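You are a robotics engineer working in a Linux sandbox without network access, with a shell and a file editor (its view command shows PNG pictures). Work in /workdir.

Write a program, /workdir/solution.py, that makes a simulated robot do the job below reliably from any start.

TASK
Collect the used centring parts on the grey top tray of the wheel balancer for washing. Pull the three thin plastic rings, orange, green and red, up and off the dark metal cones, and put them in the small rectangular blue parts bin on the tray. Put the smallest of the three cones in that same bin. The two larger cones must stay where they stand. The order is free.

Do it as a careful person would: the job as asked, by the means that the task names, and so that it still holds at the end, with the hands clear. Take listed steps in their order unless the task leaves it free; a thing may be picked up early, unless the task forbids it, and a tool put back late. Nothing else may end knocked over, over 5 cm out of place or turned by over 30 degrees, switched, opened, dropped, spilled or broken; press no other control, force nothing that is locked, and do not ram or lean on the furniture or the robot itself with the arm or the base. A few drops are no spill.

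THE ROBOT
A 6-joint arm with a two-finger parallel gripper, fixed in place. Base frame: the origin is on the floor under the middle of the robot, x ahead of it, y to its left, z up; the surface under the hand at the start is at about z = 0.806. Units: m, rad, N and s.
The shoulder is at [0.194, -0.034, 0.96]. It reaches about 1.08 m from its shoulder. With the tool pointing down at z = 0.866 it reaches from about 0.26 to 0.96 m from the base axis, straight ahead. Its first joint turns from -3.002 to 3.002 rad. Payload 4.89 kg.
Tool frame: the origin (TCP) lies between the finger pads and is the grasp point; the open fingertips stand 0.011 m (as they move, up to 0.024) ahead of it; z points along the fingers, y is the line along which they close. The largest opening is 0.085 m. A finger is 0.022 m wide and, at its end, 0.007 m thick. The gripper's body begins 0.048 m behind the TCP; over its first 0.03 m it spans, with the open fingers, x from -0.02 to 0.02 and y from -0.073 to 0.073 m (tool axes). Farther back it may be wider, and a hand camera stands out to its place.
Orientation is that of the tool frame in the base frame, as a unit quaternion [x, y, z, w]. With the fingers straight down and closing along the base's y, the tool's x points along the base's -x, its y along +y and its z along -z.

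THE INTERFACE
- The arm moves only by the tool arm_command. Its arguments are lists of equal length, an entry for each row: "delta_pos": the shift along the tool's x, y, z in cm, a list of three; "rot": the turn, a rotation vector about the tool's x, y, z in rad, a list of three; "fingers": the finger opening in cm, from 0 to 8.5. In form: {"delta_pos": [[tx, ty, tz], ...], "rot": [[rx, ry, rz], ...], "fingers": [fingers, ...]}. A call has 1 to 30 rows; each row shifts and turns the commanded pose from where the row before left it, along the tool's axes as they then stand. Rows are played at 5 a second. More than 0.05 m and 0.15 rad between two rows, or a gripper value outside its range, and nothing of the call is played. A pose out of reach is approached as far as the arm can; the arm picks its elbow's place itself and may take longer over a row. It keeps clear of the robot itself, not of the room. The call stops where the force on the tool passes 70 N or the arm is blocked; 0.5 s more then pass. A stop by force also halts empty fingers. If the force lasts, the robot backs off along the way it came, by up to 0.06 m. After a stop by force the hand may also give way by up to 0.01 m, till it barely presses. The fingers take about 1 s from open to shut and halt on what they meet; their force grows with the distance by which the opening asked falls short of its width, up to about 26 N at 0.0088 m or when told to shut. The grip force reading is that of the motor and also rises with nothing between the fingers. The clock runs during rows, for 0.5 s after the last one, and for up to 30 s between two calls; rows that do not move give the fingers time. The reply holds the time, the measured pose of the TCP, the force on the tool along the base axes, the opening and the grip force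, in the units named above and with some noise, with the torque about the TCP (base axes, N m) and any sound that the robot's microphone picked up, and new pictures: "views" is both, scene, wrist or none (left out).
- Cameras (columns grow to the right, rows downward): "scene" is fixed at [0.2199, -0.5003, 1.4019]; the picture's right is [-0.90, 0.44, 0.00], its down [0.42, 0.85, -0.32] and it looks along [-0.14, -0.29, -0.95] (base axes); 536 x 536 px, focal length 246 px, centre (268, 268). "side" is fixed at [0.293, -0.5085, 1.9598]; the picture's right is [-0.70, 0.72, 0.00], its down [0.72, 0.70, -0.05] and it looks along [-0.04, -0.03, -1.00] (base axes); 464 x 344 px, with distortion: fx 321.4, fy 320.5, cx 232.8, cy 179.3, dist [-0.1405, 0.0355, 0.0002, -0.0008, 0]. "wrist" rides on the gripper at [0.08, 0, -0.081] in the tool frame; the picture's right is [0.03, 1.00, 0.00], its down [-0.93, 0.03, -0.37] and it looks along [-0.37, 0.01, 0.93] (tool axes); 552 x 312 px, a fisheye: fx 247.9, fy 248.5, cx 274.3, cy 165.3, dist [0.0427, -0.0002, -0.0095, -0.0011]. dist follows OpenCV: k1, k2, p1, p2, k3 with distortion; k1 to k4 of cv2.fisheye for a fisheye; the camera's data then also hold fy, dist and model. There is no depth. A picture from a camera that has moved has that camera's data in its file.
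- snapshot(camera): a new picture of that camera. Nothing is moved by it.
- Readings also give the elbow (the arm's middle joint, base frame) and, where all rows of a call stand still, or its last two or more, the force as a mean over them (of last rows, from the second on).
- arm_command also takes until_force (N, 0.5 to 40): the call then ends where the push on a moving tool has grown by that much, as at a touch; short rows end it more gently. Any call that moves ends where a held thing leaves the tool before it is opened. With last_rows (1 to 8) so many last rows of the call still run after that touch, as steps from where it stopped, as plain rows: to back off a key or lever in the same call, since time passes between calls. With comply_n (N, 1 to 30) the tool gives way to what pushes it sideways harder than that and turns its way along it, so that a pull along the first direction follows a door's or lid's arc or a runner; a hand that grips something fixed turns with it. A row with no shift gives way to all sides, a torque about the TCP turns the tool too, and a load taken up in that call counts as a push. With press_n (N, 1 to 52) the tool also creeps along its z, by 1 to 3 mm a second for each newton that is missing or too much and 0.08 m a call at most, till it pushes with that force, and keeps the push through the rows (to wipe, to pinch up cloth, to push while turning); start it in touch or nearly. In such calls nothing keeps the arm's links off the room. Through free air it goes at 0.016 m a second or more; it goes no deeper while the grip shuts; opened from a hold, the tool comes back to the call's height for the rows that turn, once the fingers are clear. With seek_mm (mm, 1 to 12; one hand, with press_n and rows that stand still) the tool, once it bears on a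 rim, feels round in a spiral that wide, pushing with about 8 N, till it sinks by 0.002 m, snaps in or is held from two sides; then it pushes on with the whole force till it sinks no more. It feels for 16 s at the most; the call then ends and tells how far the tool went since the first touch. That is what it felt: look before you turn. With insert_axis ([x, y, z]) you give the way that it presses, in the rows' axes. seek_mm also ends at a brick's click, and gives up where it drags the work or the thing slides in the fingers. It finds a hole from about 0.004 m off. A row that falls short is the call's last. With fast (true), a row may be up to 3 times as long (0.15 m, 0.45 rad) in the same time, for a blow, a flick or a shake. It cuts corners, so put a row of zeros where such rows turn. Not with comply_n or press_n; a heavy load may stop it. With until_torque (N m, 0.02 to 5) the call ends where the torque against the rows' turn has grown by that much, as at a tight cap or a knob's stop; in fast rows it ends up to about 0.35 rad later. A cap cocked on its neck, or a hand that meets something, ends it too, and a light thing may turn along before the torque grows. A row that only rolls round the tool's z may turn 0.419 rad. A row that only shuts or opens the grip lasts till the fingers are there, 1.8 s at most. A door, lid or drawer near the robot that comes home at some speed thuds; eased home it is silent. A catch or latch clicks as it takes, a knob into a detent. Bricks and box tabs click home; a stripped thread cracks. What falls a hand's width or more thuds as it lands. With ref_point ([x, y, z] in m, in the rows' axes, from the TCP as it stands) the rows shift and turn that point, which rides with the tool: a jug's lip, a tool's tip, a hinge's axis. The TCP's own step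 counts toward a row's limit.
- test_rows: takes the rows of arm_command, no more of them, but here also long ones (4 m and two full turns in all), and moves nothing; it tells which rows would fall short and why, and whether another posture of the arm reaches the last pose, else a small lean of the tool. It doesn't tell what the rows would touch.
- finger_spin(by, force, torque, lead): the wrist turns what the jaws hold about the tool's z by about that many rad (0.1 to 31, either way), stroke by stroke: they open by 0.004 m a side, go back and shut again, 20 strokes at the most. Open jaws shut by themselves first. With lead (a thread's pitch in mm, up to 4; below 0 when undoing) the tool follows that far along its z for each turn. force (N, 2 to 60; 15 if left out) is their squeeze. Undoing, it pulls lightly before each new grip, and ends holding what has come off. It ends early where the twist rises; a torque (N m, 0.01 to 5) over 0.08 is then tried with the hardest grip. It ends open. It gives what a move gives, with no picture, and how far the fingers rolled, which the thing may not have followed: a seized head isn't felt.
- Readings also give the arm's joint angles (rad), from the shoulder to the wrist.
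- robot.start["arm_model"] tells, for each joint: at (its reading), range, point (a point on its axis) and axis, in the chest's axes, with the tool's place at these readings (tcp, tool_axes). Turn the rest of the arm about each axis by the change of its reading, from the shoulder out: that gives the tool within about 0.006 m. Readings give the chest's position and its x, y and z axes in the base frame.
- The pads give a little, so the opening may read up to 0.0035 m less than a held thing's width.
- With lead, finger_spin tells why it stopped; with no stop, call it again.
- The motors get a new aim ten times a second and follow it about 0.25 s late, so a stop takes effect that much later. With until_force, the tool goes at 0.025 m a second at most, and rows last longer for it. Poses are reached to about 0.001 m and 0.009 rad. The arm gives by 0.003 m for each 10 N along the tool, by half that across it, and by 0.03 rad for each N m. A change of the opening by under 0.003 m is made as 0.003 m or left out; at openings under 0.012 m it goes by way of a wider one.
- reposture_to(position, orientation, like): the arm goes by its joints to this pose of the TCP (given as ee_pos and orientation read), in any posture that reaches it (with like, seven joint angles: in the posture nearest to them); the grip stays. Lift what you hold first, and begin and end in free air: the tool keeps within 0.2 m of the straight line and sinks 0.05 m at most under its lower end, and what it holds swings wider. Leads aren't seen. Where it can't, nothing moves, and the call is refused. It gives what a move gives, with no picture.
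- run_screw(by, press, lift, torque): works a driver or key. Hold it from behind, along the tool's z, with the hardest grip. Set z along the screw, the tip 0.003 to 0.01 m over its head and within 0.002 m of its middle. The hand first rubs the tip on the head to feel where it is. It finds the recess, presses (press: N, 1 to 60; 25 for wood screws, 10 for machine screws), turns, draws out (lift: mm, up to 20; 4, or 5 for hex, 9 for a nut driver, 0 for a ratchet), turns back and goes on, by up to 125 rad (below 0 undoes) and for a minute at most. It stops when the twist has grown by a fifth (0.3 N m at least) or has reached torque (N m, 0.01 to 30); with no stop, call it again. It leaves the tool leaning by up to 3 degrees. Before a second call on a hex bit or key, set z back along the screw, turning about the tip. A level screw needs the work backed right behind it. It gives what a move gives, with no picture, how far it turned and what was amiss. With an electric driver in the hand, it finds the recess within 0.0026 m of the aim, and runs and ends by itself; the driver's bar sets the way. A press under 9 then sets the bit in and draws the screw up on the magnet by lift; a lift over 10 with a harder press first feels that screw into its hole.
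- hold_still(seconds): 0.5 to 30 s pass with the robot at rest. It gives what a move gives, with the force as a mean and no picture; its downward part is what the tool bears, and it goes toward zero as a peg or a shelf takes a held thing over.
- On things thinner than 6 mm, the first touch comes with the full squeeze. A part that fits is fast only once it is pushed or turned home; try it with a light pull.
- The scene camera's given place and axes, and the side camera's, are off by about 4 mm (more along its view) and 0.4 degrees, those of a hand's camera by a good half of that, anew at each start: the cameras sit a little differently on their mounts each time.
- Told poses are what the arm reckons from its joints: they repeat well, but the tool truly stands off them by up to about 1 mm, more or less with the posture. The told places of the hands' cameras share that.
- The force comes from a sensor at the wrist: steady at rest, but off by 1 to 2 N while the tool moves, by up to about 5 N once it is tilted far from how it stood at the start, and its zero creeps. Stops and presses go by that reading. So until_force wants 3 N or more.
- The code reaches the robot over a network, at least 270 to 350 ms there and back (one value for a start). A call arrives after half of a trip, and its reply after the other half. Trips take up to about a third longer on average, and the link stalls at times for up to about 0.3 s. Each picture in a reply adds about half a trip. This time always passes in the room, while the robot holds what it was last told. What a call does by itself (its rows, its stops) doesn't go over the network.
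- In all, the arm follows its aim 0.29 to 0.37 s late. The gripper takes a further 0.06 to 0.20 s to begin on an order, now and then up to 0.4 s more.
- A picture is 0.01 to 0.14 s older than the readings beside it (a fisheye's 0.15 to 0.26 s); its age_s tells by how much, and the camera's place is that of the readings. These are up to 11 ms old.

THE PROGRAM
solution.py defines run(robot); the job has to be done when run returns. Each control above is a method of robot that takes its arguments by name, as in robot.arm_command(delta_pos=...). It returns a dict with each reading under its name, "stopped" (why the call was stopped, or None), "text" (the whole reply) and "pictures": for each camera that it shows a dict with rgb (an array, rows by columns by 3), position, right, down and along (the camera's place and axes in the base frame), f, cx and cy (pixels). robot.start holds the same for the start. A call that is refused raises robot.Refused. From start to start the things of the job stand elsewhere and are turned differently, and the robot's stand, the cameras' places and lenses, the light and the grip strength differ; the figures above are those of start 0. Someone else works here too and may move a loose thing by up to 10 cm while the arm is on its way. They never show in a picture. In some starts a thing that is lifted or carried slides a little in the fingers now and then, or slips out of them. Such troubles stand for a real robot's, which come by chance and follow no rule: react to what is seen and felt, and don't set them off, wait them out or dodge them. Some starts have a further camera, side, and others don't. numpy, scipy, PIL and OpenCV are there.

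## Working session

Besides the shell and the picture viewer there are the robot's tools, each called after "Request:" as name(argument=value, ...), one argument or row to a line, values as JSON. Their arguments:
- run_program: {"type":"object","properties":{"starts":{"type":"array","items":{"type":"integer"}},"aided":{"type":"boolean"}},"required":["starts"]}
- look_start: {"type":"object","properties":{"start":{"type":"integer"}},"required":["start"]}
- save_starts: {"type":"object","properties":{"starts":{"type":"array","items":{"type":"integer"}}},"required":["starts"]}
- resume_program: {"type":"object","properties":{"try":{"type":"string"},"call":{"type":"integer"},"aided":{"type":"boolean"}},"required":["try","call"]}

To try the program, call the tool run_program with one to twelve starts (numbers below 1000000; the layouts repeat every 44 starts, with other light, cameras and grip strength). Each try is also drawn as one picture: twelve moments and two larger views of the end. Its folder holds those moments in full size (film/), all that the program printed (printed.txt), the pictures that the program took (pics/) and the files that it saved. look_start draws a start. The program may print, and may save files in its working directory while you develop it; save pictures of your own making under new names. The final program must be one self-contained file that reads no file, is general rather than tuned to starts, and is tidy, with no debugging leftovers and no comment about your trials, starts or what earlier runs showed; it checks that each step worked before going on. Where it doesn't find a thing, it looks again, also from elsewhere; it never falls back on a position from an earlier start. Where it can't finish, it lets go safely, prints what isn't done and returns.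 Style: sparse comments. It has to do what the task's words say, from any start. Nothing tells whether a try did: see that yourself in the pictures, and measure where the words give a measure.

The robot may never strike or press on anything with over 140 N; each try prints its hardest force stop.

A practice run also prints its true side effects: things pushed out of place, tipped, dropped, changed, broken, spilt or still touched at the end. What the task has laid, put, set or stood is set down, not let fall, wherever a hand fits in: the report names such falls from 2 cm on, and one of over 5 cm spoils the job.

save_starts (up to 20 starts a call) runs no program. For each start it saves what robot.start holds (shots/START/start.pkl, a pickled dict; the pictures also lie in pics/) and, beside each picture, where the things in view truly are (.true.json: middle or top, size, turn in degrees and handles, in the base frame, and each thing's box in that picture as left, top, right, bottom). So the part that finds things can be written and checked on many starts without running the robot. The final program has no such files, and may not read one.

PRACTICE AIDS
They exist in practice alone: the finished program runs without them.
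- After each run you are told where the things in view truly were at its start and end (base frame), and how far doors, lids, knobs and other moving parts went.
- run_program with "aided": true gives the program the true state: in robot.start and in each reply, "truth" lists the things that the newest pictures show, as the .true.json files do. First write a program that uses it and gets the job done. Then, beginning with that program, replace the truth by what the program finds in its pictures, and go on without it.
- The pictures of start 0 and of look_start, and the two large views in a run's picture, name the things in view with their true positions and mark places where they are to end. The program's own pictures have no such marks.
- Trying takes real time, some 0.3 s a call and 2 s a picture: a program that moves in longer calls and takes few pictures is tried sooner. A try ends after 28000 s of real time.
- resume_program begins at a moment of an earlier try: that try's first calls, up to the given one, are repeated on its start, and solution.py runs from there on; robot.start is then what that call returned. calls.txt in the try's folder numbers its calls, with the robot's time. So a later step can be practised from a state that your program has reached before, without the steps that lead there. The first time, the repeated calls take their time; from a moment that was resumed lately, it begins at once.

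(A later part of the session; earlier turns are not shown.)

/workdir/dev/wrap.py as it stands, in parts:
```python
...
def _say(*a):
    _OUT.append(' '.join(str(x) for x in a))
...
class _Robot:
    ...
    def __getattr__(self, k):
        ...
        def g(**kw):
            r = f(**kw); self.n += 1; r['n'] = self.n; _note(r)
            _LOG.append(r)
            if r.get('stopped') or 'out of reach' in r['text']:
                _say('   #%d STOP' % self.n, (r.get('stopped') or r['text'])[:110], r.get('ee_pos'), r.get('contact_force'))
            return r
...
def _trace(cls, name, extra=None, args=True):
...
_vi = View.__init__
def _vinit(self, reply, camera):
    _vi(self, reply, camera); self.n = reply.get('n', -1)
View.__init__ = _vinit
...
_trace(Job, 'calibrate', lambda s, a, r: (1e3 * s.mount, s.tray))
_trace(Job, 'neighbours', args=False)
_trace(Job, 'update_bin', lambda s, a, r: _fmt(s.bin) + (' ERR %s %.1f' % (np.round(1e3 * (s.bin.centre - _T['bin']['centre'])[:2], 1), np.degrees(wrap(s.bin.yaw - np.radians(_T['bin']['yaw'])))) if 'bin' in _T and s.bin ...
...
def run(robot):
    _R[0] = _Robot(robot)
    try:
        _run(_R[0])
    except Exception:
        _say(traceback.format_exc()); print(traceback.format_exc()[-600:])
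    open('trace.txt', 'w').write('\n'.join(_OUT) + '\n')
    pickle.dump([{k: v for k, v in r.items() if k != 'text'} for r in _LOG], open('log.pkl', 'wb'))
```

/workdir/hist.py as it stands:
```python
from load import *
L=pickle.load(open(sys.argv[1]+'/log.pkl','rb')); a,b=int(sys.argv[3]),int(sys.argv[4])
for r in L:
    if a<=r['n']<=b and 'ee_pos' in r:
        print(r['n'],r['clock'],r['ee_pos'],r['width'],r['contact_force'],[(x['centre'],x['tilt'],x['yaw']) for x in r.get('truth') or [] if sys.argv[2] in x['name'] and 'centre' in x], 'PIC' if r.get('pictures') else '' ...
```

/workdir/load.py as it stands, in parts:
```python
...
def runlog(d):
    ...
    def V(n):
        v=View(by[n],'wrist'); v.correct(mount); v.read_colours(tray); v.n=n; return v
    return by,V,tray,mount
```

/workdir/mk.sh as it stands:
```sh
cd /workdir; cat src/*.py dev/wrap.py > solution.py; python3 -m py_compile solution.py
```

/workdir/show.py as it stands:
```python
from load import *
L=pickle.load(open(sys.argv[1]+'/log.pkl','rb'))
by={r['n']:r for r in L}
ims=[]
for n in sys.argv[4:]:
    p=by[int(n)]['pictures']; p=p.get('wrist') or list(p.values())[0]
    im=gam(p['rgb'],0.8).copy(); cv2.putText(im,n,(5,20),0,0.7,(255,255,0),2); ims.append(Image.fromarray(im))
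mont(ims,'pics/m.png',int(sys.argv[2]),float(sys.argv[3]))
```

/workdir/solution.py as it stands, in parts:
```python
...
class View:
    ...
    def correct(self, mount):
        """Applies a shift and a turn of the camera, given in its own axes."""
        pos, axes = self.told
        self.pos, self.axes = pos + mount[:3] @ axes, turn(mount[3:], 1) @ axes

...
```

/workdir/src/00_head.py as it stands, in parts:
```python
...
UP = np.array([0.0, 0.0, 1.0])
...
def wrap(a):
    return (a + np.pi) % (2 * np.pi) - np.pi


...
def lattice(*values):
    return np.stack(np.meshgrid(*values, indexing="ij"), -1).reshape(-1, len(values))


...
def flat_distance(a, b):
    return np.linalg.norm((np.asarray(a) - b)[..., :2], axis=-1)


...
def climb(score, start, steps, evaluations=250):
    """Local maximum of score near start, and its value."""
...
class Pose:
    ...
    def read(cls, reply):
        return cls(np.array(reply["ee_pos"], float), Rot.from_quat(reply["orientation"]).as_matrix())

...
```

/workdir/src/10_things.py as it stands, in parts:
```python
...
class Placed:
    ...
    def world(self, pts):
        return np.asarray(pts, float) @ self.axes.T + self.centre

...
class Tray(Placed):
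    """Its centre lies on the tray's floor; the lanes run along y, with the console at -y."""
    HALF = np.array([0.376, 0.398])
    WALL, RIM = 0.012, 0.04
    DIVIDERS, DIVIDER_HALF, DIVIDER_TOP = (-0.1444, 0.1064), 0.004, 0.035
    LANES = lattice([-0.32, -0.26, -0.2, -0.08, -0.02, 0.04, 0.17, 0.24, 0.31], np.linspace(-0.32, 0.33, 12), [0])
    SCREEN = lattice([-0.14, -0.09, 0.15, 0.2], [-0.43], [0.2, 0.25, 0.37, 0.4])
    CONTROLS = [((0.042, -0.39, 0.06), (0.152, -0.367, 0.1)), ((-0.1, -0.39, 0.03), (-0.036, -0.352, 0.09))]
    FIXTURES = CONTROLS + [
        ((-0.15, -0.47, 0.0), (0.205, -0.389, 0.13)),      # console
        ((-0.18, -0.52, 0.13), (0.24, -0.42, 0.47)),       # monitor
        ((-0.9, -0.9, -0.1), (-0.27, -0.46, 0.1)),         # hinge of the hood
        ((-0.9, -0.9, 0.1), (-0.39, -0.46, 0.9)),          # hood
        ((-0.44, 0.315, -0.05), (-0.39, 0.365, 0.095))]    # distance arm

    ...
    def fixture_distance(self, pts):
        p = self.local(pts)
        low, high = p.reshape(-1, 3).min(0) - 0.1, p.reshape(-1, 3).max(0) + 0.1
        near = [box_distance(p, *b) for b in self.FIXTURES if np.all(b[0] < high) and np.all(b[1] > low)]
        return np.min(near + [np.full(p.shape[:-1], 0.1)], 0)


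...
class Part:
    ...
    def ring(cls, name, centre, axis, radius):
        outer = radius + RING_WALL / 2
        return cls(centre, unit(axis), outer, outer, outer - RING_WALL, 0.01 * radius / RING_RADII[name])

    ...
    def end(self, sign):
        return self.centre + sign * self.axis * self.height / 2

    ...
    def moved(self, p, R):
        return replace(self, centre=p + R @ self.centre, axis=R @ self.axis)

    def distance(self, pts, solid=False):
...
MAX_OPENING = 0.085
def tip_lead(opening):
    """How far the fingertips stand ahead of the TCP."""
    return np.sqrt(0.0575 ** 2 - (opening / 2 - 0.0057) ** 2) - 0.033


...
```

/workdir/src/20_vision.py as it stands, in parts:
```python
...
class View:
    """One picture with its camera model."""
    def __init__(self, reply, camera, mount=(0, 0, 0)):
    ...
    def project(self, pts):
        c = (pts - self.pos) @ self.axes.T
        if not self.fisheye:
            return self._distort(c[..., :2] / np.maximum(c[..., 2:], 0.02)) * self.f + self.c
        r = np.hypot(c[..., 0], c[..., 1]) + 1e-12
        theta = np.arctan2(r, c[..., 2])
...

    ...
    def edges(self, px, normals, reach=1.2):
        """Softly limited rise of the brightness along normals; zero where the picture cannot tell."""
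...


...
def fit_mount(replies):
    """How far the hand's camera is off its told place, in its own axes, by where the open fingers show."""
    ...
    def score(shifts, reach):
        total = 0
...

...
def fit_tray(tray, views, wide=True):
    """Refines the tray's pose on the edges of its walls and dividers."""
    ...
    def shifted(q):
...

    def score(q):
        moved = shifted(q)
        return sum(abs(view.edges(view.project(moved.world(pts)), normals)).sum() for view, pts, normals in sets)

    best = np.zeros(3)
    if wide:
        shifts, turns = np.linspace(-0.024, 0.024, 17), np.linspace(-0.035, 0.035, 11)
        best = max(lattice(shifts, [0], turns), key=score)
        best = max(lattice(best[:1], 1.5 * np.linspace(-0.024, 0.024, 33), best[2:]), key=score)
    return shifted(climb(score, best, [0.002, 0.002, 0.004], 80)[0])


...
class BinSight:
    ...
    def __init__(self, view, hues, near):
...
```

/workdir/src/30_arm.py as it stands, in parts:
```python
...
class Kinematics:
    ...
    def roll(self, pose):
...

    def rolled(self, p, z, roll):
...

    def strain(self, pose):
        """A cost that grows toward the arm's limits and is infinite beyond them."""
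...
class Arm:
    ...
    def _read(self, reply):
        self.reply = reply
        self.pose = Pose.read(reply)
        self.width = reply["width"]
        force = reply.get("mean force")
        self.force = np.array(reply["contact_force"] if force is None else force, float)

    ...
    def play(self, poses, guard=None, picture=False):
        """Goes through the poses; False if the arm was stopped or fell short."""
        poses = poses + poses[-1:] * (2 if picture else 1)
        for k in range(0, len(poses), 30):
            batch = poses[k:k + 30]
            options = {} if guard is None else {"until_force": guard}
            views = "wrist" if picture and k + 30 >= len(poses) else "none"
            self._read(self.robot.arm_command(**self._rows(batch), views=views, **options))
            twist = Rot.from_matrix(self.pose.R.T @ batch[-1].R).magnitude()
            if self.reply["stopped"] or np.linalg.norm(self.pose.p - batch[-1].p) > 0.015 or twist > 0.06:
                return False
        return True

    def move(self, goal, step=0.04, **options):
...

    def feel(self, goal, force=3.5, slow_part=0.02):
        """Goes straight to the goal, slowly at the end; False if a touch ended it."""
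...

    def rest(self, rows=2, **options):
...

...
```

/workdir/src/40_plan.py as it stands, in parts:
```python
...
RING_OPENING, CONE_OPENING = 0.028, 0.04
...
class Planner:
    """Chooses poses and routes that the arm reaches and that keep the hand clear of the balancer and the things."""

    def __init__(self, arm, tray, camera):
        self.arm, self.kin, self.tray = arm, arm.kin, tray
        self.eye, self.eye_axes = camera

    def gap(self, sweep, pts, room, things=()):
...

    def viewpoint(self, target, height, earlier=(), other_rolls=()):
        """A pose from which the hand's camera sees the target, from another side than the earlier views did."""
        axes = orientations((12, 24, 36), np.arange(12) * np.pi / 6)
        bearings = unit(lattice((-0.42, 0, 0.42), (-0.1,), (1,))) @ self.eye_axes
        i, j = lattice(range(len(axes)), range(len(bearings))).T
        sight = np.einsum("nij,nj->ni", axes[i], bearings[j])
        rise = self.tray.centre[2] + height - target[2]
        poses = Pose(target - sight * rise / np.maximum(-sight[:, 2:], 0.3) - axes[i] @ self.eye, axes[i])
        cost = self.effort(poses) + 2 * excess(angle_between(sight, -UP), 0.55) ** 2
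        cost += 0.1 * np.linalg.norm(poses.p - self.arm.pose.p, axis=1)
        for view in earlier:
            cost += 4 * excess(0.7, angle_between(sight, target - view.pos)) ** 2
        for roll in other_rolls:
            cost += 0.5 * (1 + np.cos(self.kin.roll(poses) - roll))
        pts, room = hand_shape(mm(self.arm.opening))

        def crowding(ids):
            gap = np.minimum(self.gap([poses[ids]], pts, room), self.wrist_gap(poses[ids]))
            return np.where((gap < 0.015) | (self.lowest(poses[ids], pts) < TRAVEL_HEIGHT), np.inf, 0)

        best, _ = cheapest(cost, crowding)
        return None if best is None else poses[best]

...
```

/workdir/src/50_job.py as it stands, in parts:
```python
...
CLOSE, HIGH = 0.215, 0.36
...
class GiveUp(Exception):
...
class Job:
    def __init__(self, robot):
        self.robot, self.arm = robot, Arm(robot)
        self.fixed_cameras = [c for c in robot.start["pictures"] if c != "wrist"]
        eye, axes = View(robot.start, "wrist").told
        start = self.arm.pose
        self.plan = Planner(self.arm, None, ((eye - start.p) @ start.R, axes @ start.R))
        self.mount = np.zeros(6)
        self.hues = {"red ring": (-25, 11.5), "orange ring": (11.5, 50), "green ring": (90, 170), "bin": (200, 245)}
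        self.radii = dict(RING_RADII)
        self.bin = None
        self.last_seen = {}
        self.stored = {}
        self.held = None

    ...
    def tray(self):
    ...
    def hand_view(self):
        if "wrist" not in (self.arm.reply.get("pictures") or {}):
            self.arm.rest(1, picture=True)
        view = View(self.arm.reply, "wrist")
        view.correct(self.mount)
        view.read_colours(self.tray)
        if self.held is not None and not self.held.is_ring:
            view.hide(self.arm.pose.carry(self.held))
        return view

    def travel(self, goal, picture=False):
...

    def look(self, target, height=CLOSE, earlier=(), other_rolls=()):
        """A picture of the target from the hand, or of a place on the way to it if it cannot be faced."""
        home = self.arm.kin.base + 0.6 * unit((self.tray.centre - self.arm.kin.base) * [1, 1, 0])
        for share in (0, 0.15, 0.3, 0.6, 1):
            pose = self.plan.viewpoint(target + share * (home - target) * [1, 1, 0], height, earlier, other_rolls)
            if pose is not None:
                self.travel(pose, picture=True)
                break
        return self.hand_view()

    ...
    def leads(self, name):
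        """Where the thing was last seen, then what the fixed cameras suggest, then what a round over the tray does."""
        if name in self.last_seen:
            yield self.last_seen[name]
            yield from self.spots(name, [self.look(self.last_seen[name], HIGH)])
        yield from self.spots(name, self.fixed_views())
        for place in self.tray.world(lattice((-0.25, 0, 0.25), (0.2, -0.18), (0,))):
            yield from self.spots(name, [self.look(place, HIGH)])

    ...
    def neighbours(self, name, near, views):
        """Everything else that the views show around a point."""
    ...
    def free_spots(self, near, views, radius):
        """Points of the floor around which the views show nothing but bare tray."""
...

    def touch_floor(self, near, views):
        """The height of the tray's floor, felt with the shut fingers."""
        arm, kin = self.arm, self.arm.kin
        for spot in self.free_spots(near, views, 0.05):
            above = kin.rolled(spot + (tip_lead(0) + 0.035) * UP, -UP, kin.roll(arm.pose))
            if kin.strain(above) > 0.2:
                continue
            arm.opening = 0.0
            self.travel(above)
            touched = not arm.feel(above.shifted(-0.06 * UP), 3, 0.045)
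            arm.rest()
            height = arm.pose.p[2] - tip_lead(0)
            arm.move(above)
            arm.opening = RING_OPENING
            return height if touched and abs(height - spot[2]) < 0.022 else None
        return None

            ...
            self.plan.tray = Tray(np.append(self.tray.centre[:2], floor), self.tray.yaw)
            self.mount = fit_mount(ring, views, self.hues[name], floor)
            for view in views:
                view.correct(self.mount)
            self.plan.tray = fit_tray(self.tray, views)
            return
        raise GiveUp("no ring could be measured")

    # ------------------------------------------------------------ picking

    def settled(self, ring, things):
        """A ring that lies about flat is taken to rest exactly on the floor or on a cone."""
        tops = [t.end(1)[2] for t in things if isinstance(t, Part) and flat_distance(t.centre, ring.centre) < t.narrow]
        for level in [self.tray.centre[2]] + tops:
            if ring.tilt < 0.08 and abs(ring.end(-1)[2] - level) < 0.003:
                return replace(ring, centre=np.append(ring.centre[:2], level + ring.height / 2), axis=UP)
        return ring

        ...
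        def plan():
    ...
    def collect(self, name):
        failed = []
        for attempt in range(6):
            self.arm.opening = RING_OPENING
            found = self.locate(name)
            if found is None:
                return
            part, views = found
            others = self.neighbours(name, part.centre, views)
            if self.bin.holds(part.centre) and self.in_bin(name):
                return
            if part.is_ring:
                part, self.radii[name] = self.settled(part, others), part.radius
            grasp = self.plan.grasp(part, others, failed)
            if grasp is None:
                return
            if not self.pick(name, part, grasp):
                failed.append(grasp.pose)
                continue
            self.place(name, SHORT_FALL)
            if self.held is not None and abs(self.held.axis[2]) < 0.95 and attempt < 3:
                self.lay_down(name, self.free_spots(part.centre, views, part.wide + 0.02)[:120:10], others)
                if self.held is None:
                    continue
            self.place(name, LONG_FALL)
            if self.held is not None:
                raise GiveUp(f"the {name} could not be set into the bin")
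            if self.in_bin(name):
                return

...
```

```bash
cd /workdir && python3 - <<'E'
p='src/50_job.py'; s=open(p).read()
s=s.replace('''        eye, axes = View(robot.start, "wrist").told
        start = self.arm.pose
        self.plan = Planner(self.arm, None, ((eye - start.p) @ start.R, axes @ start.R))
        self.mount = np.zeros(6)
''','''        self.plan = Planner(self.arm, View(robot.start, "wrist"))
        self.mount = np.zeros(3)
''')
s=s.replace('''        view = View(self.arm.reply, "wrist")
        view.correct(self.mount)
''','''        view = View(self.arm.reply, "wrist", self.mount)
''')
old=s[s.index('    def touch_floor'):s.index('    # ------------------------------------------------------------ picking')]
s=s.replace(old,'''    def touch_floor(self, view):
        """The height of the tray's floor, felt with the shut fingers at a place that the view shows bare."""
        arm, kin = self.arm, self.arm.kin
        for spot in self.free_spots(arm.pose.p, [view], 0.08):
            above = kin.rolled(spot + (tip_lead(0) + 0.035) * UP, -UP, kin.roll(arm.pose))
            if kin.strain(above) > 0.2 or self.tray.fixture_distance(spot + 0.1 * UP) < 0.1:
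                continue
            arm.opening = 0.0
            touched = self.travel(above) and not arm.feel(above.shifted(-0.06 * UP), 3, 0.045) and arm.stopped
            arm.rest()
            height = arm.pose.p[2] - tip_lead(0)
            arm.move(above)
            return height if touched and abs(height - spot[2]) < 0.022 else None
        return None

    def calibrate(self):
        """Learns how the hand's camera sits, and where exactly the tray stands and its floor lies."""
        replies, views = [self.robot.start], []
        places = self.tray.world(Tray.OVERVIEW)
        for place in places[np.argsort(abs(flat_distance(places, self.arm.kin.base) - 0.6))]:
            self.arm.opening = MAX_OPENING
            self.look(place, HIGH)
            replies.append(self.arm.reply)
            self.mount = fit_mount(replies)
            views.append(self.hand_view())
            floor = self.touch_floor(views[-1]) if len(views) > 1 else None
            if floor is not None:
                self.plan.tray = fit_tray(Tray(np.append(self.tray.centre[:2], floor), self.tray.yaw), views)
                self.arm.opening = RING_OPENING
                return
        raise GiveUp("the tray's floor could not be felt")

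''')
s=s.replace("for place in self.tray.world(lattice((-0.25, 0, 0.25), (0.2, -0.18), (0,))):","for place in self.tray.world(Tray.OVERVIEW):")
s=s.replace("if ring.tilt < 0.08 and abs(ring.end(-1)[2] - level) < 0.003:","if ring.tilt < 0.13 and abs(ring.end(-1)[2] - level) < 0.0035:")
s=s.replace("def look(self, target, height=CLOSE, earlier=(), other_rolls=()):","def look(self, target, height=CLOSE, earlier=()):").replace("height, earlier, other_rolls)","height, earlier)")
s=s.replace('''            others = self.neighbours(name, part.centre, views)
''','''            self.plan.tray = fit_tray(self.tray, views, wide=False)
            others = self.neighbours(name, part.centre, views)
''')
open(p,'w').write(s)

p='src/40_plan.py'; s=open(p).read()
s=s.replace('''    def __init__(self, arm, tray, camera):
        self.arm, self.kin, self.tray = arm, arm.kin, tray
        self.eye, self.eye_axes = camera
''','''    def __init__(self, arm, view):
        self.arm, self.kin, self.tray = arm, arm.kin, None
        self.eye, self.eye_axes = (view.pos - arm.pose.p) @ arm.pose.R, view.axes @ arm.pose.R
''').replace(", earlier=(), other_rolls=()):",", earlier=()):").replace('''        for roll in other_rolls:
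            cost += 0.5 * (1 + np.cos(self.kin.roll(poses) - roll))
''','')
open(p,'w').write(s)

p='src/30_arm.py'; s=open(p).read()
s=s.replace('''        self.width = reply["width"]
''','''        self.width, self.stopped = reply["width"], bool(reply.get("stopped"))
''').replace('if self.reply["stopped"] or','if self.stopped or')
open(p,'w').write(s)

p='src/10_things.py'; s=open(p).read()
s=s.replace('''    SCREEN =''','''    OVERVIEW = lattice([-0.25, -0.02, 0.24], [0.2, -0.16], [0])
    SCREEN =''')
open(p,'w').write(s)

p='src/20_vision.py'; s=open(p).read()
s=s.replace('''        return sum(abs(view.edges(view.project(moved.world(pts)), normals)).sum() for view, pts, normals in sets)
''','''        return sum(abs(view.edges(view.project(moved.world(pts)), normals)).sum() for view, pts, normals in sets)
''').replace('''    return shifted(climb(score, best, [0.002, 0.002, 0.004], 80)[0])
''','''    steps = np.array([0.002, 0.002, 0.004])
    return shifted(climb(lambda q: score(q) - np.sum(((q - best) / steps) ** 2), best, steps, 80)[0])
''')
open(p,'w').write(s)

p='dev/wrap.py'; s=open(p).read()
s=s.replace('''def _vinit(self, reply, camera):
    _vi(self, reply, camera);''','''def _vinit(self, reply, camera, *a):
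    _vi(self, reply, camera, *a);''')
s=s.replace('''(r.get('stopped') or r['text'])[:110]''','''(r.get('stopped') or r['text'][r['text'].find('out of reach'):])[:110]''')
s=s.replace('''{k: v for k, v in r.items() if k != 'text'}''','''dict(r)''')
s=s.replace('''            return r
        return g''','''            if r.get('sound'): _say('   #%d SOUND' % self.n, r['sound'])
            return r
        return g''',1)
s=s.replace("_trace(Job, 'neighbours', args=False)","_trace(Job, 'neighbours', lambda s, a, r: 'tray %s %.1f' % (np.round(1e3 * s.tray.centre[:2], 1), 1e3 * s.tray.yaw), args=False)")
open(p,'w').write(s)
s=open('load.py').read().replace("v=View(by[n],'wrist'); v.correct(mount);","v=View(by[n],'wrist',mount[:3]);"); open('load.py','w').write(s)
E
sh mk.sh; cat t_lay.py | head -40
```

```text
from load import *
tr=pickle.load(open('tray0.pkl','rb'))
for s in range(44):
    T=named(truth(s)); x,y,yaw=tr[s]; t=Tray(np.array([x,y,0.81]),yaw); S=st(s)
    f=lambda p:'%5.2f %5.2f'%tuple(t.local(np.array(p))[:2])
    print('%2d'%s,'rob',f([0.06,0,0]),'ee',f(S['ee_pos']),'%.2f'%S['ee_pos'][2],'|',' | '.join(f(T[n]['centre']) for n in ('bin','small cone','middle cone','large cone')), '| %.0f'%np.degrees(wrap(np.radians(T['bin']['yaw'])-np.arctan2(T['bin']['centre'][1],T['bin']['centre'][0]-.06))))
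```

Request:
run_program(
  starts=[6,13,38,20,5,7,8,9],
  aided=true,
)

```text
start 6: the program ran to its end; ended at 231 s after 67 calls; force stops 0; side effects: none; picture: runs/014_start6/film.png
truly, at the start (base frame, m): hub ring middle [0.728, 0.257, 0.806], turned 103.0 degrees; blue weight bin top [0.911, 0.159, 0.805], turned -4.0 degrees; hub ring middle [0.446, 0.115, 0.848], turned 81.0 degrees; hub ring middle [1.032, -0.271, 0.806], turned 27.0 degrees; blue weight bin middle [0.911, 0.159, 0.836], turned -4.0 degrees; eighty millimetre centring cone middle [0.939, -0.233, 0.822], turned -19.0 degrees; one hundred millimetre centring cone middle [0.661, 0.167, 0.822], turned 101.0 degrees; one hundred twenty millimetre centring cone middle [0.432, 0.113, 0.822], turned 7.0 degrees; wide wheel balancer start button middle [0.537, 0.323, 0.881], slid to -0.0 (shut 0.0, open 0.004); wide wheel balancer stop button middle [0.607, 0.327, 0.881], slid to -0.0 (shut 0.0, open 0.004); wide wheel balancer clamp switch middle [0.737, 0.328, 0.861], turned to -0.0 degrees (shut 0.0, open 90.0)
truly, at the end (base frame, m): hub ring middle [0.917, 0.19, 0.809], turned 142.0 degrees; blue weight bin top [0.91, 0.158, 0.805], turned -4.0 degrees; hub ring middle [0.91, 0.183, 0.819], turned 128.0 degrees; hub ring middle [0.895, 0.117, 0.809], turned -23.0 degrees; blue weight bin middle [0.91, 0.158, 0.836], turned -4.0 degrees; eighty millimetre centring cone middle [0.915, 0.181, 0.845], turned 54.0 degrees; one hundred millimetre centring cone middle [0.661, 0.167, 0.822], turned 101.0 degrees; one hundred twenty millimetre centring cone middle [0.432, 0.113, 0.822], turned 7.0 degrees; wide wheel balancer clamp switch middle [0.737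, 0.328, 0.861], turned to -0.0 degrees (shut 0.0, open 90.0); wide wheel balancer stop button middle [0.607, 0.327, 0.881], slid to -0.0 (shut 0.0, open 0.004); wide wheel balancer start button middle [0.537, 0.323, 0.881], slid to -0.0 (shut 0.0, open 0.004)
truly, parts that move: wide wheel balancer start button slides from 0 (shut) to 4 (open) mm: -0 at the start, -0 to -0 on the way, -0 at the end; wide wheel balancer stop button slides from 0 (shut) to 4 (open) mm: -0 at the start, -0 to -0 on the way, -0 at the end; wide wheel balancer clamp switch turns from 0 (shut) to 90 (open) degrees: -0 at the start, -0 to -0 on the way, -0 at the end; wide wheel balancer distance arm slides from 0 (shut) to 180 (open) mm: -0 at the start, -0 to -0 on the way, -0 at the end; wide wheel balancer shaft turns from 0 (shut) to 360 (open) degrees: -0 at the start, -0 to -0 on the way, -0 at the end
The three rings and the small cone are in the bin.

start 13: the program ran to its end; ended at 262 s after 84 calls; force stops 0; side effects: none; picture: runs/014_start13/film.png
truly, at the start (base frame, m): hub ring middle [0.249, -0.634, 0.811], turned 47.0 degrees; blue weight bin top [0.135, -0.54, 0.809], turned 177.0 degrees; hub ring middle [0.622, -0.518, 0.853], turned -13.0 degrees; hub ring middle [0.031, -0.341, 0.811], turned 118.0 degrees; blue weight bin middle [0.135, -0.54, 0.841], turned 177.0 degrees; eighty millimetre centring cone middle [0.102, -0.345, 0.827], turned -95.0 degrees; one hundred millimetre centring cone middle [0.272, -0.549, 0.827], turned -7.0 degrees; one hundred twenty millimetre centring cone middle [0.618, -0.504, 0.827], turned -105.0 degrees
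truly, at the end (base frame, m): hub ring middle [0.125, -0.574, 0.814], turned -156.0 degrees; blue weight bin top [0.135, -0.541, 0.809], turned 177.0 degrees; hub ring middle [0.539, -0.572, 0.811], turned 13.0 degrees; hub ring middle [0.145, -0.494, 0.814], turned 124.0 degrees; blue weight bin middle [0.135, -0.541, 0.841], turned 177.0 degrees; eighty millimetre centring cone middle [0.134, -0.509, 0.84], turned 162.0 degrees; one hundred millimetre centring cone middle [0.272, -0.549, 0.827], turned -7.0 degrees; one hundred twenty millimetre centring cone middle [0.618, -0.504, 0.827], turned -105.0 degrees; wide wheel balancer distance arm middle [-0.045, -0.343, 0.809], slid to -0.0 (shut 0.0, open 0.18)
truly, parts that move: wide wheel balancer distance arm slides from 0 (shut) to 180 (open) mm: -0 at the start, -0 to -0 on the way, -0 at the end; wide wheel balancer shaft turns from 0 (shut) to 360 (open) degrees: -0 at the start, -0 to -0 on the way, -0 at the end; wide wheel balancer clamp switch turns from 0 (shut) to 90 (open) degrees: -0 at the start, -0 to -0 on the way, -0 at the end
The three rings and the small cone are in the bin.

start 38: the program ran to its end; ended at 268 s after 79 calls; force stops 0; side effects: none; picture: runs/014_start38/film.png
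truly, at the start (base frame, m): hub ring middle [0.441, -0.512, 0.831], turned -121.0 degrees; blue weight bin top [0.265, -0.876, 0.809], turned -17.0 degrees; hub ring middle [0.832, -0.687, 0.834], turned 99.0 degrees; hub ring middle [0.272, -0.747, 0.831], turned -180.0 degrees; blue weight bin middle [0.265, -0.876, 0.84], turned -17.0 degrees; eighty millimetre centring cone middle [0.27, -0.708, 0.826], turned 85.0 degrees; one hundred millimetre centring cone middle [0.485, -0.501, 0.826], turned 105.0 degrees; one hundred twenty millimetre centring cone middle [0.782, -0.689, 0.826], turned 23.0 degrees; wide wheel balancer distance arm middle [0.074, -0.324, 0.808], slid to -0.0 (shut 0.0, open 0.18)
truly, at the end (base frame, m): hub ring middle [0.267, -0.849, 0.814], turned -128.0 degrees; blue weight bin top [0.265, -0.876, 0.809], turned -17.0 degrees; hub ring middle [0.271, -0.852, 0.824], turned 89.0 degrees; hub ring middle [0.264, -0.92, 0.814], turned -107.0 degrees; blue weight bin middle [0.265, -0.876, 0.84], turned -17.0 degrees; eighty millimetre centring cone middle [0.269, -0.858, 0.851], turned -142.0 degrees; one hundred millimetre centring cone middle [0.485, -0.501, 0.826], turned 105.0 degrees; one hundred twenty millimetre centring cone middle [0.783, -0.689, 0.826], turned 23.0 degrees; wide wheel balancer clamp switch middle [0.439, -1.024, 0.866], turned to -0.0 degrees (shut 0.0, open 90.0); wide wheel balancer stop button middle [0.57, -1.026, 0.886], slid to -0.0 (shut 0.0, open 0.004); wide wheel balancer start button middle [0.639, -1.023, 0.886], slid to -0.0 (shut 0.0, open 0.004)
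truly, parts that move: wide wheel balancer distance arm slides from 0 (shut) to 180 (open) mm: -0 at the start, -0 to -0 on the way, -0 at the end; wide wheel balancer clamp switch turns from 0 (shut) to 90 (open) degrees: -0 at the start, -0 to -0 on the way, -0 at the end; wide wheel balancer stop button slides from 0 (shut) to 4 (open) mm: -0 at the start, -0 to -0 on the way, -0 at the end; wide wheel balancer start button slides from 0 (shut) to 4 (open) mm: -0 at the start, -0 to -0 on the way, -0 at the end; wide wheel balancer shaft turns from 0 (shut) to 360 (open) degrees: -0 at the start, -0 to -0 on the way, -0 at the end
The three rings and the small cone are in the bin.

start 20: the program ran to its end; ended at 234 s after 66 calls; force stops 0; side effects: none; picture: runs/014_start20/film.png
truly, at the start (base frame, m): hub ring middle [0.36, -0.502, 0.834], turned 59.0 degrees; blue weight bin top [0.113, -1.028, 0.81], turned 177.0 degrees; hub ring middle [0.632, -0.654, 0.854], turned 96.0 degrees; hub ring middle [0.189, -0.418, 0.831], turned -113.0 degrees; blue weight bin middle [0.113, -1.028, 0.842], turned 177.0 degrees; eighty millimetre centring cone middle [0.137, -0.407, 0.828], turned -159.0 degrees; one hundred millimetre centring cone middle [0.397, -0.519, 0.828], turned -73.0 degrees; one hundred twenty millimetre centring cone middle [0.628, -0.655, 0.828], turned 19.0 degrees; wide wheel balancer distance arm middle [-0.016, -0.382, 0.809], slid to -0.0 (shut 0.0, open 0.18)
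truly, at the end (base frame, m): hub ring middle [0.109, -1.039, 0.814], turned 93.0 degrees; blue weight bin top [0.113, -1.029, 0.81], turned 177.0 degrees; hub ring middle [0.11, -1.016, 0.824], turned 139.0 degrees; hub ring middle [0.121, -0.982, 0.814], turned -164.0 degrees; blue weight bin middle [0.113, -1.029, 0.842], turned 177.0 degrees; eighty millimetre centring cone middle [0.111, -1.038, 0.85], turned -40.0 degrees; one hundred millimetre centring cone middle [0.397, -0.519, 0.828], turned -74.0 degrees; one hundred twenty millimetre centring cone middle [0.628, -0.655, 0.828], turned 19.0 degrees; wide wheel balancer clamp switch middle [0.25, -1.125, 0.866], turned to -0.0 degrees (shut 0.0, open 90.0); wide wheel balancer stop button middle [0.379, -1.145, 0.887], slid to -0.0 (shut 0.0, open 0.004); wide wheel balancer start button middle [0.449, -1.152, 0.887], slid to -0.0 (shut 0.0, open 0.004)
truly, parts that move: wide wheel balancer distance arm slides from 0 (shut) to 180 (open) mm: -0 at the start, -0 to -0 on the way, -0 at the end; wide wheel balancer shaft turns from 0 (shut) to 360 (open) degrees: -0 at the start, -0 to -0 on the way, -0 at the end; wide wheel balancer clamp switch turns from 0 (shut) to 90 (open) degrees: -0 at the start, -0 to -0 on the way, -0 at the end; wide wheel balancer stop button slides from 0 (shut) to 4 (open) mm: -0 at the start, -0 to -0 on the way, -0 at the end; wide wheel balancer start button slides from 0 (shut) to 4 (open) mm: -0 at the start, -0 to -0 on the way, -0 at the end
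The three rings and the small cone are in the bin.

start 5: the program ran to its end; ended at 233 s after 69 calls; force stops 0; side effects: none; picture: runs/014_start5/film.png
truly, at the start (base frame, m): hub ring middle [0.291, -0.808, 0.856], turned 112.0 degrees; blue weight bin top [0.019, -0.926, 0.811], turned -177.0 degrees; hub ring middle [0.615, -0.532, 0.856], turned -88.0 degrees; hub ring middle [0.036, -0.62, 0.812], turned -42.0 degrees; blue weight bin middle [0.019, -0.926, 0.844], turned -177.0 degrees; eighty millimetre centring cone middle [0.046, -0.684, 0.829], turned 115.0 degrees; one hundred millimetre centring cone middle [0.3, -0.818, 0.829], turned 5.0 degrees; one hundred twenty millimetre centring cone middle [0.612, -0.539, 0.829], turned 169.0 degrees; wide wheel balancer distance arm middle [-0.029, -0.366, 0.81], slid to -0.0 (shut 0.0, open 0.18)
truly, at the end (base frame, m): hub ring middle [0.009, -0.97, 0.815], turned 16.0 degrees; blue weight bin top [0.019, -0.926, 0.811], turned -177.0 degrees; hub ring middle [0.017, -0.959, 0.821], turned 22.0 degrees; hub ring middle [0.029, -0.885, 0.815], turned -122.0 degrees; blue weight bin middle [0.019, -0.926, 0.844], turned -177.0 degrees; eighty millimetre centring cone middle [0.02, -0.935, 0.846], turned -165.0 degrees; one hundred millimetre centring cone middle [0.3, -0.818, 0.829], turned 5.0 degrees; one hundred twenty millimetre centring cone middle [0.612, -0.539, 0.829], turned 169.0 degrees; wide wheel balancer shaft middle [-0.212, -0.711, 0.707], turned to -0.0 degrees (shut 0.0, open 360.0); wide wheel balancer clamp switch middle [0.243, -1.107, 0.867], turned to -0.0 degrees (shut 0.0, open 90.0)
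truly, parts that move: wide wheel balancer distance arm slides from 0 (shut) to 180 (open) mm: -0 at the start, -0 to -0 on the way, -0 at the end; wide wheel balancer shaft turns from 0 (shut) to 360 (open) degrees: -0 at the start, -0 to -0 on the way, -0 at the end; wide wheel balancer clamp switch turns from 0 (shut) to 90 (open) degrees: -0 at the start, -0 to -0 on the way, -0 at the end; wide wheel balancer stop button slides from 0 (shut) to 4 (open) mm: -0 at the start, -0 to -0 on the way, -0 at the end; wide wheel balancer start button slides from 0 (shut) to 4 (open) mm: -0 at the start, -0 to -0 on the way, -0 at the end
The three rings and the small cone are in the bin.

start 7: the program ran to its end; ended at 226 s after 69 calls; force stops 0; side effects: none; picture: runs/014_start7/film.png
truly, at the start (base frame, m): hub ring middle [0.365, -0.507, 0.865], turned -61.0 degrees; blue weight bin top [0.136, -0.837, 0.82], turned 91.0 degrees; hub ring middle [0.674, -0.624, 0.865], turned -170.0 degrees; hub ring middle [0.159, -0.551, 0.821], turned -159.0 degrees; blue weight bin middle [0.136, -0.837, 0.853], turned 91.0 degrees; eighty millimetre centring cone middle [0.234, -0.536, 0.838], turned 84.0 degrees; one hundred millimetre centring cone middle [0.372, -0.501, 0.838], turned -138.0 degrees; one hundred twenty millimetre centring cone middle [0.674, -0.62, 0.838], turned 98.0 degrees; wide wheel balancer shaft middle [-0.148, -0.742, 0.716], turned to -0.0 degrees (shut 0.0, open 360.0)
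truly, at the end (base frame, m): hub ring middle [0.103, -0.832, 0.824], turned -20.0 degrees; blue weight bin top [0.136, -0.837, 0.82], turned 91.0 degrees; hub ring middle [0.108, -0.834, 0.834], turned 139.0 degrees; hub ring middle [0.175, -0.853, 0.824], turned -128.0 degrees; blue weight bin middle [0.136, -0.837, 0.853], turned 91.0 degrees; eighty millimetre centring cone middle [0.108, -0.838, 0.862], turned 54.0 degrees; one hundred millimetre centring cone middle [0.372, -0.501, 0.838], turned -138.0 degrees; one hundred twenty millimetre centring cone middle [0.674, -0.62, 0.838], turned 98.0 degrees; wide wheel balancer shaft middle [-0.148, -0.742, 0.716], turned to -0.0 degrees (shut 0.0, open 360.0); wide wheel balancer distance arm middle [0.036, -0.397, 0.819], slid to -0.0 (shut 0.0, open 0.18)
truly, parts that move: wide wheel balancer shaft turns from 0 (shut) to 360 (open) degrees: -0 at the start, -0 to -0 on the way, -0 at the end; wide wheel balancer distance arm slides from 0 (shut) to 180 (open) mm: -0 at the start, -0 to -0 on the way, -0 at the end; wide wheel balancer clamp switch turns from 0 (shut) to 90 (open) degrees: -0 at the start, -0 to -0 on the way, -0 at the end; wide wheel balancer stop button slides from 0 (shut) to 4 (open) mm: -0 at the start, -0 to -0 on the way, -0 at the end; wide wheel balancer start button slides from 0 (shut) to 4 (open) mm: -0 at the start, -0 to -0 on the way, -0 at the end
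The three rings and the small cone are in the bin.

start 8: the program ran to its end; ended at 230 s after 71 calls; force stops 0; side effects: none; picture: runs/014_start8/film.png
truly, at the start (base frame, m): hub ring middle [0.422, -0.481, 0.825], turned -113.0 degrees; blue weight bin top [0.244, -0.841, 0.805], turned 79.0 degrees; hub ring middle [0.69, -0.523, 0.85], turned 165.0 degrees; hub ring middle [0.283, -0.533, 0.85], turned -39.0 degrees; blue weight bin middle [0.244, -0.841, 0.838], turned 79.0 degrees; eighty millimetre centring cone middle [0.274, -0.525, 0.823], turned -119.0 degrees; one hundred millimetre centring cone middle [0.467, -0.45, 0.823], turned -171.0 degrees; one hundred twenty millimetre centring cone middle [0.696, -0.516, 0.823], turned 70.0 degrees
truly, at the end (base frame, m): hub ring middle [0.208, -0.827, 0.809], turned -93.0 degrees; blue weight bin top [0.241, -0.84, 0.804], turned 79.0 degrees; hub ring middle [0.215, -0.835, 0.818], turned 154.0 degrees; hub ring middle [0.286, -0.863, 0.809], turned 31.0 degrees; blue weight bin middle [0.241, -0.84, 0.838], turned 79.0 degrees; eighty millimetre centring cone middle [0.227, -0.843, 0.843], turned -71.0 degrees; one hundred millimetre centring cone middle [0.467, -0.45, 0.823], turned -171.0 degrees; one hundred twenty millimetre centring cone middle [0.696, -0.516, 0.823], turned 70.0 degrees; wide wheel balancer shaft middle [-0.069, -0.734, 0.701], turned to -0.0 degrees (shut 0.0, open 360.0); wide wheel balancer clamp switch middle [0.445, -1.05, 0.861], turned to -0.0 degrees (shut 0.0, open 90.0)
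truly, parts that move: wide wheel balancer distance arm slides from 0 (shut) to 180 (open) mm: -0 at the start, -0 to -0 on the way, -0 at the end; wide wheel balancer shaft turns from 0 (shut) to 360 (open) degrees: -0 at the start, -0 to -0 on the way, -0 at the end; wide wheel balancer clamp switch turns from 0 (shut) to 90 (open) degrees: -0 at the start, -0 to -0 on the way, -0 at the end; wide wheel balancer stop button slides from 0 (shut) to 4 (open) mm: -0 at the start, -0 to -0 on the way, -0 at the end; wide wheel balancer start button slides from 0 (shut) to 4 (open) mm: -0 at the start, -0 to -0 on the way, -0 at the end
The three rings and the small cone are in the bin.

start 9: the program ran to its end; ended at 275 s after 80 calls; force stops 0; side effects: none; picture: runs/014_start9/film.png
truly, at the start (base frame, m): hub ring middle [0.498, -0.666, 0.844], turned -103.0 degrees; blue weight bin top [0.197, -0.942, 0.814], turned 83.0 degrees; hub ring middle [0.656, -0.761, 0.859], turned 32.0 degrees; hub ring middle [0.11, -0.596, 0.833], turned -155.0 degrees; blue weight bin middle [0.197, -0.942, 0.847], turned 83.0 degrees; eighty millimetre centring cone middle [0.137, -0.621, 0.832], turned 116.0 degrees; one hundred millimetre centring cone middle [0.47, -0.687, 0.832], turned 158.0 degrees; one hundred twenty millimetre centring cone middle [0.658, -0.757, 0.832], turned -76.0 degrees; wide wheel balancer distance arm middle [0.061, -0.395, 0.813], slid to -0.0 (shut 0.0, open 0.18)
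truly, at the end (base frame, m): hub ring middle [0.155, -0.935, 0.818], turned -72.0 degrees; blue weight bin top [0.197, -0.942, 0.814], turned 83.0 degrees; hub ring middle [0.175, -0.926, 0.826], turned 113.0 degrees; hub ring middle [0.234, -0.959, 0.818], turned 161.0 degrees; blue weight bin middle [0.197, -0.942, 0.847], turned 83.0 degrees; eighty millimetre centring cone middle [0.18, -0.93, 0.853], turned 166.0 degrees; one hundred millimetre centring cone middle [0.47, -0.687, 0.832], turned 158.0 degrees; one hundred twenty millimetre centring cone middle [0.658, -0.757, 0.832], turned -76.0 degrees; wide wheel balancer clamp switch middle [0.401, -1.107, 0.871], turned to -0.0 degrees (shut 0.0, open 90.0); wide wheel balancer shaft middle [-0.089, -0.755, 0.711], turned to -0.0 degrees (shut 0.0, open 360.0); wide wheel balancer stop button middle [0.531, -1.113, 0.891], slid to -0.0 (shut 0.0, open 0.004)
truly, parts that move: wide wheel balancer distance arm slides from 0 (shut) to 180 (open) mm: -0 at the start, -0 to -0 on the way, -0 at the end; wide wheel balancer clamp switch turns from 0 (shut) to 90 (open) degrees: -0 at the start, -0 to -0 on the way, -0 at the end; wide wheel balancer shaft turns from 0 (shut) to 360 (open) degrees: -0 at the start, -0 to -0 on the way, -0 at the end; wide wheel balancer stop button slides from 0 (shut) to 4 (open) mm: -0 at the start, -0 to -0 on the way, -0 at the end; wide wheel balancer start button slides from 0 (shut) to 4 (open) mm: -0 at the start, -0 to -0 on the way, -0 at the end
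The three rings and the small cone are in the bin.
```

```bash
cd /workdir && python3 tr.py runs/014_start13 | cut -c1-1200; grep -h "STOP\|SOUND" runs/014_*/trace.txt | grep -v "force on the tool changed" | cut -c1-200
```

```text
===== runs/014_start13
#4 feel False off [0.1 0.1 20.7]  #6 touch_floor 0.8057  #6 calibrate [] None (array([-0.503, 0.12 , 0.911]), 
#8 update_bin [[V7 V8]] True Bin([0.132 -0.541 0.806] y177 s0.941) ERR [-2.9 -1.3] 0.1  #10 locate [orange ring] [(t4 r30.9) [V9 V10]] ERR [-0.3 -2.9 0.2] tilt 180  #10 neighbours [(t0 r37.6) ] tray [321.6 -721.7] 6188.5  #10 grasp Grasp((l20) o28 held (4 -24 22 t20 r30.9) c0.54)  #13 feel True off [-0.1 0. -0.3]  #16 pick True w 0.0131 F [0.58 0.38 -0.25] 
#16 release Release((l12) fall 4)  #17 view_with_load V17 (4 -25 22 t20 r30.9) w 0.0131 ERR [3.8 -3.1 -0.8] tilt 172  #17 update_bin [[V17]] True Bin([0.133 -0.539 0.806] y177 s0.941) ERR [-2.2 0.9] 0.4  #17 release Release((l12) fall 4)  #19 feel False off [0.1 -0.5 2. ]  #21 set_down None  #22 in_bin [orange ring] True (-9 -39 8 t0 r30.9)ERR [1.8 -1.9 -0.2] tilt 180 
#24 locate [green ring] [(t1 r36.8) [V23 V24]] ERR [-1.9 -2.8 1.1] tilt 0  #24 update_bin [[V23 V24]] True Bin([0.124 -0.537 0.806] y173 s0.941) ERR [-11.4 3.3] -4.5  #24 neighbours [(t0 r47.7) ] tray [325. -722.3] 6189.5  #24 grasp Grasp((l0) o28 held (0 -30 21 t0 r36.8) c0.12)  #27 feel True off [-0.3 -0.3 -0.6]  #30 pick True w 0.0116 F [0.35 0.05 -0.58] 
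#30 release Release((l0) fall 0)  #32 view_with_load V32 (3 -31 22 t8 r36.9) w 0.0116 ERR [1.7 1.1 -1.3] tilt 0  #32 update_bin [[V32]] True Bin([0.132 -0.54 0.806] y177 s0.941) ERR [-2.7 0.1] 0.2  #32 release Release((l6) fall 1)  #34 feel False off [-0.3 -0.5 4.4]  #36 set_down None  #37 update_bin [[V37]] True Bin([0.132 -0.541 0.806] y177 s0.941) ERR [-3.1 -0.3] 0.1  #37 in_bin [green ring] True (5 32 8 t0 r36.8)ERR [0.3 -0.2 -0.3] tilt 0 
#39 locate [red ring] [(t3 r39.7) [V38 V39]] ERR [-3.5 -1.1 0.3] tilt 0  #39 neighbours [(t0 r56.4) ] tray [323.5 -723.9] 6188.2  #39 grasp Grasp((l0) o28 held (0 33 21 t0 r39.7) c0.12)  #42 feel True off [0.3 0.1 0.1]  #45 pick True w 0.0040 F [0.31 0.4 -0.66] 
#45 release Release((l0) fall 0)  #46 STOP stopped in row 9: the held thing left the tool; the commanded pose is now the measured one [0.519, -0.5349, 0.9288] [0.5, 0.4, -0.1] #47 update_bin [[V47]] True Bin([0.132 -0.542 0.806] y177 s0.941) ERR [-2.8 -0.8] 0.3  #47 in_bin [red ring] True (-10 -40 18 t0 r39.3)ERR [-395.3 69.6 12.9] tilt 0 
#51 locate [small cone] [(t0 r37.3) [V50 V51]] ERR [-2.2 -1.2 -0.3] tilt 0 (1.2s) #51 update_bin [[V50 V51]] True Bin([0.133 -0.541 0.806] y177 s0.941) ERR [-2.4 -0.2] 0.3  #51 neighbours [(t0 r47.3) ] tray [323.3 -722. ] 6187.7  #51 grasp Grasp((l0) o40 held (0 -25 18 t180 r37.3) c0.00)  #54 feel True off [0.2 -0.3 0.1]  #57 pick True w 0.0188 F [0.38 0.08 -6.31] 
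#57 release Release((l0) fall -0)  #58 STOP stopped in row 3: the held thing left the tool; the commanded pose is now the measured one [0.1537, -0.3847, 0.9411] [0.3, 0.5, -0.8] #59 update_bin [[V59]] True Bin([0.132 -0.543 0.806] y177 s0.941) ERR [-2.6 -1.8] -0.0  #59 in_bin [small cone] False None 
#61 locate [small cone] [(t0 r37.3) [V60 V61]] ERR [-2.6 -0.7 -0.4] tilt 0  #61 update_bin [[V60 V61]] True Bin([0.133 -0.542 0.806] y177 s0.941) ERR [-2.4 -1.3] 0.4  #61 neighbours [(t0 r46.6) ] tray [324.2 -722. ] 6189.6  #61 grasp Grasp((l0) o40 held (0 25 18 t180 r37.3) c0.00)  #64 feel True off [-0.1 -0.5 -0.3]  #66 STOP stopped in row 8: the held thing left the tool; the commanded pose is now the measured one [0.1279, -0.4171, 0.875] [0.6, 0.2, -0.8] #69 pick False w 0.0401 F [0.5 0.4 -0.9] 
#71 locate [small cone] [(t0 r37.5) [V70 V71]] ERR [-1.4 -1.1 -0.2] tilt 0  #71 neighbours [(t0 r47.7) ] tray [323.8 -722.7] 6189.6  #71 grasp Grasp((l0) o40 held (0 -25 18 t180 r37.5) c0.05)  #74 feel True off [-0.1 -0. 0.1]  #77 pick True w 0.0188 F [0.65 -0.06 -6.43] 
#77 release Release((l0) fall 0)  #78 view_with_load V78 (0 -25 18 t180 r37.5) w 0.0181 ERR [-0.8 1.3 -0.8] tilt 4  #78 update_bin [[V78]] True Bin([0.132 -0.539 0.806] y178 s0.941) ERR [-3. 1.6] 1.3  #78 release Release((l0) fall 0)  #80 feel False off [-0.1 0. 18.3]  #82 set_down None  #83 in_bin [small cone] True (4 -35 44 t0 r37.6)ERR [-2.7 5.4 10.1] tilt 0 

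   #46 STOP stopped in row 9: the held thing left the tool; the commanded pose is now the measured one [0.519, -0.5349, 0.9288] [0.5, 0.4, -0.1]
   #58 STOP stopped in row 3: the held thing left the tool; the commanded pose is now the measured one [0.1537, -0.3847, 0.9411] [0.3, 0.5, -0.8]
   #66 STOP stopped in row 8: the held thing left the tool; the commanded pose is now the measured one [0.1279, -0.4171, 0.875] [0.6, 0.2, -0.8]
   #64 STOP stopped in row 4: the held thing left the tool; the commanded pose is now the measured one [0.1134, -1.0076, 0.8912] [-2.2, 2.2, -2.3]
```

```bash
cd /workdir && grep -l "left the tool" runs/014_*/trace.txt; python3 tr.py runs/014_start20 | tail -3 | cut -c1-900; python3 hist.py runs/014_start20 eighty 60 67; for s in 5 7 8 9 38 6; do echo == $s; grep "pick  -> False\|still_there  -> False\|-> None.*ERR\|lay_down\|in_bin.*False\|grasp  -> None\|release  -> None" runs/014_start$s/trace.txt | cut -c1-150; done; python3 show.py runs/014_start13 2 1.2 24 47 59 83
```

```text
runs/014_start13/trace.txt
runs/014_start20/trace.txt
#53 locate [small cone] [(t0 r38.1) [V52 V53]] ERR [0.9 0.8 -0.4] tilt 0  #53 neighbours [] tray [354.6 -761. ] 6186.6  #53 grasp Grasp((l0) o40 held (0 -25 18 t180 r38.1) c0.00)  #56 feel True off [-0.3 -0.3 -0.1]  #59 pick True w 0.0168 F [0.11 0.24 -6.66] 
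#59 release Release((l30) fall 16)  #60 view_with_load V60 (0 -25 18 t180 r38.1) w 0.0168 ERR [-1. -2. 1.2] tilt 34  #60 release Release((l30) fall 16)  #62 feel False off [0.3 0.1 21.9]  #64 STOP stopped in row 4: the held thing left the tool; the commanded pose is now the measured one [0.1134, -1.0076, 0.8912] [-2.2, 2.2, -2.3] #64 set_down None  #65 in_bin [small cone] True (-1 15 54 t0 r37.6)ERR [0.9 -5.6 10.1] tilt 0 

60 216.5 [0.114, -1.0068, 0.9447] 0.0168 [-1.4, 2.9, -7.6] [([0.113, -1.036, 0.94], 34, -35.0)] PIC 
61 218.8 [0.1139, -1.0067, 0.9449] 0.0168 [-1.8, 2.9, -7.3] [([0.112, -1.036, 0.94], 34, -35.0)]  
62 225.5 [0.1135, -1.0065, 0.866] 0.0168 [-1.8, 2.4, -7.9] [([0.112, -1.036, 0.861], 34, -35.0)]  stopped in row 24: the force on the tool changed by as much 
63 227.7 [0.1133, -1.0069, 0.8716] 0.0269 [-1.5, 3.3, 4.0] [([0.111, -1.038, 0.851], 4, -39.0)]  
64 229.1 [0.1134, -1.0076, 0.8912] 0.0289 [-2.2, 2.2, -2.3] [([0.111, -1.038, 0.85], 0, -40.0)]  stopped in row 4: the held thing left the tool; the commande
65 232.0 [0.1243, -0.8876, 0.9569] 0.0293 [-0.7, 0.5, -0.7] [([0.111, -1.038, 0.85], 0, -40.0)] PIC 
66 233.9 [0.1247, -0.8883, 0.9936] 0.0293 [-0.1, -0.1, -1.2] [([0.111, -1.038, 0.85], 0, -40.0)]  
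== 5
== 7
== 8
== 9
#21 lay_down  -> None  (0.1s)
== 38
#50 lay_down  -> None  (0.1s)
== 6
```

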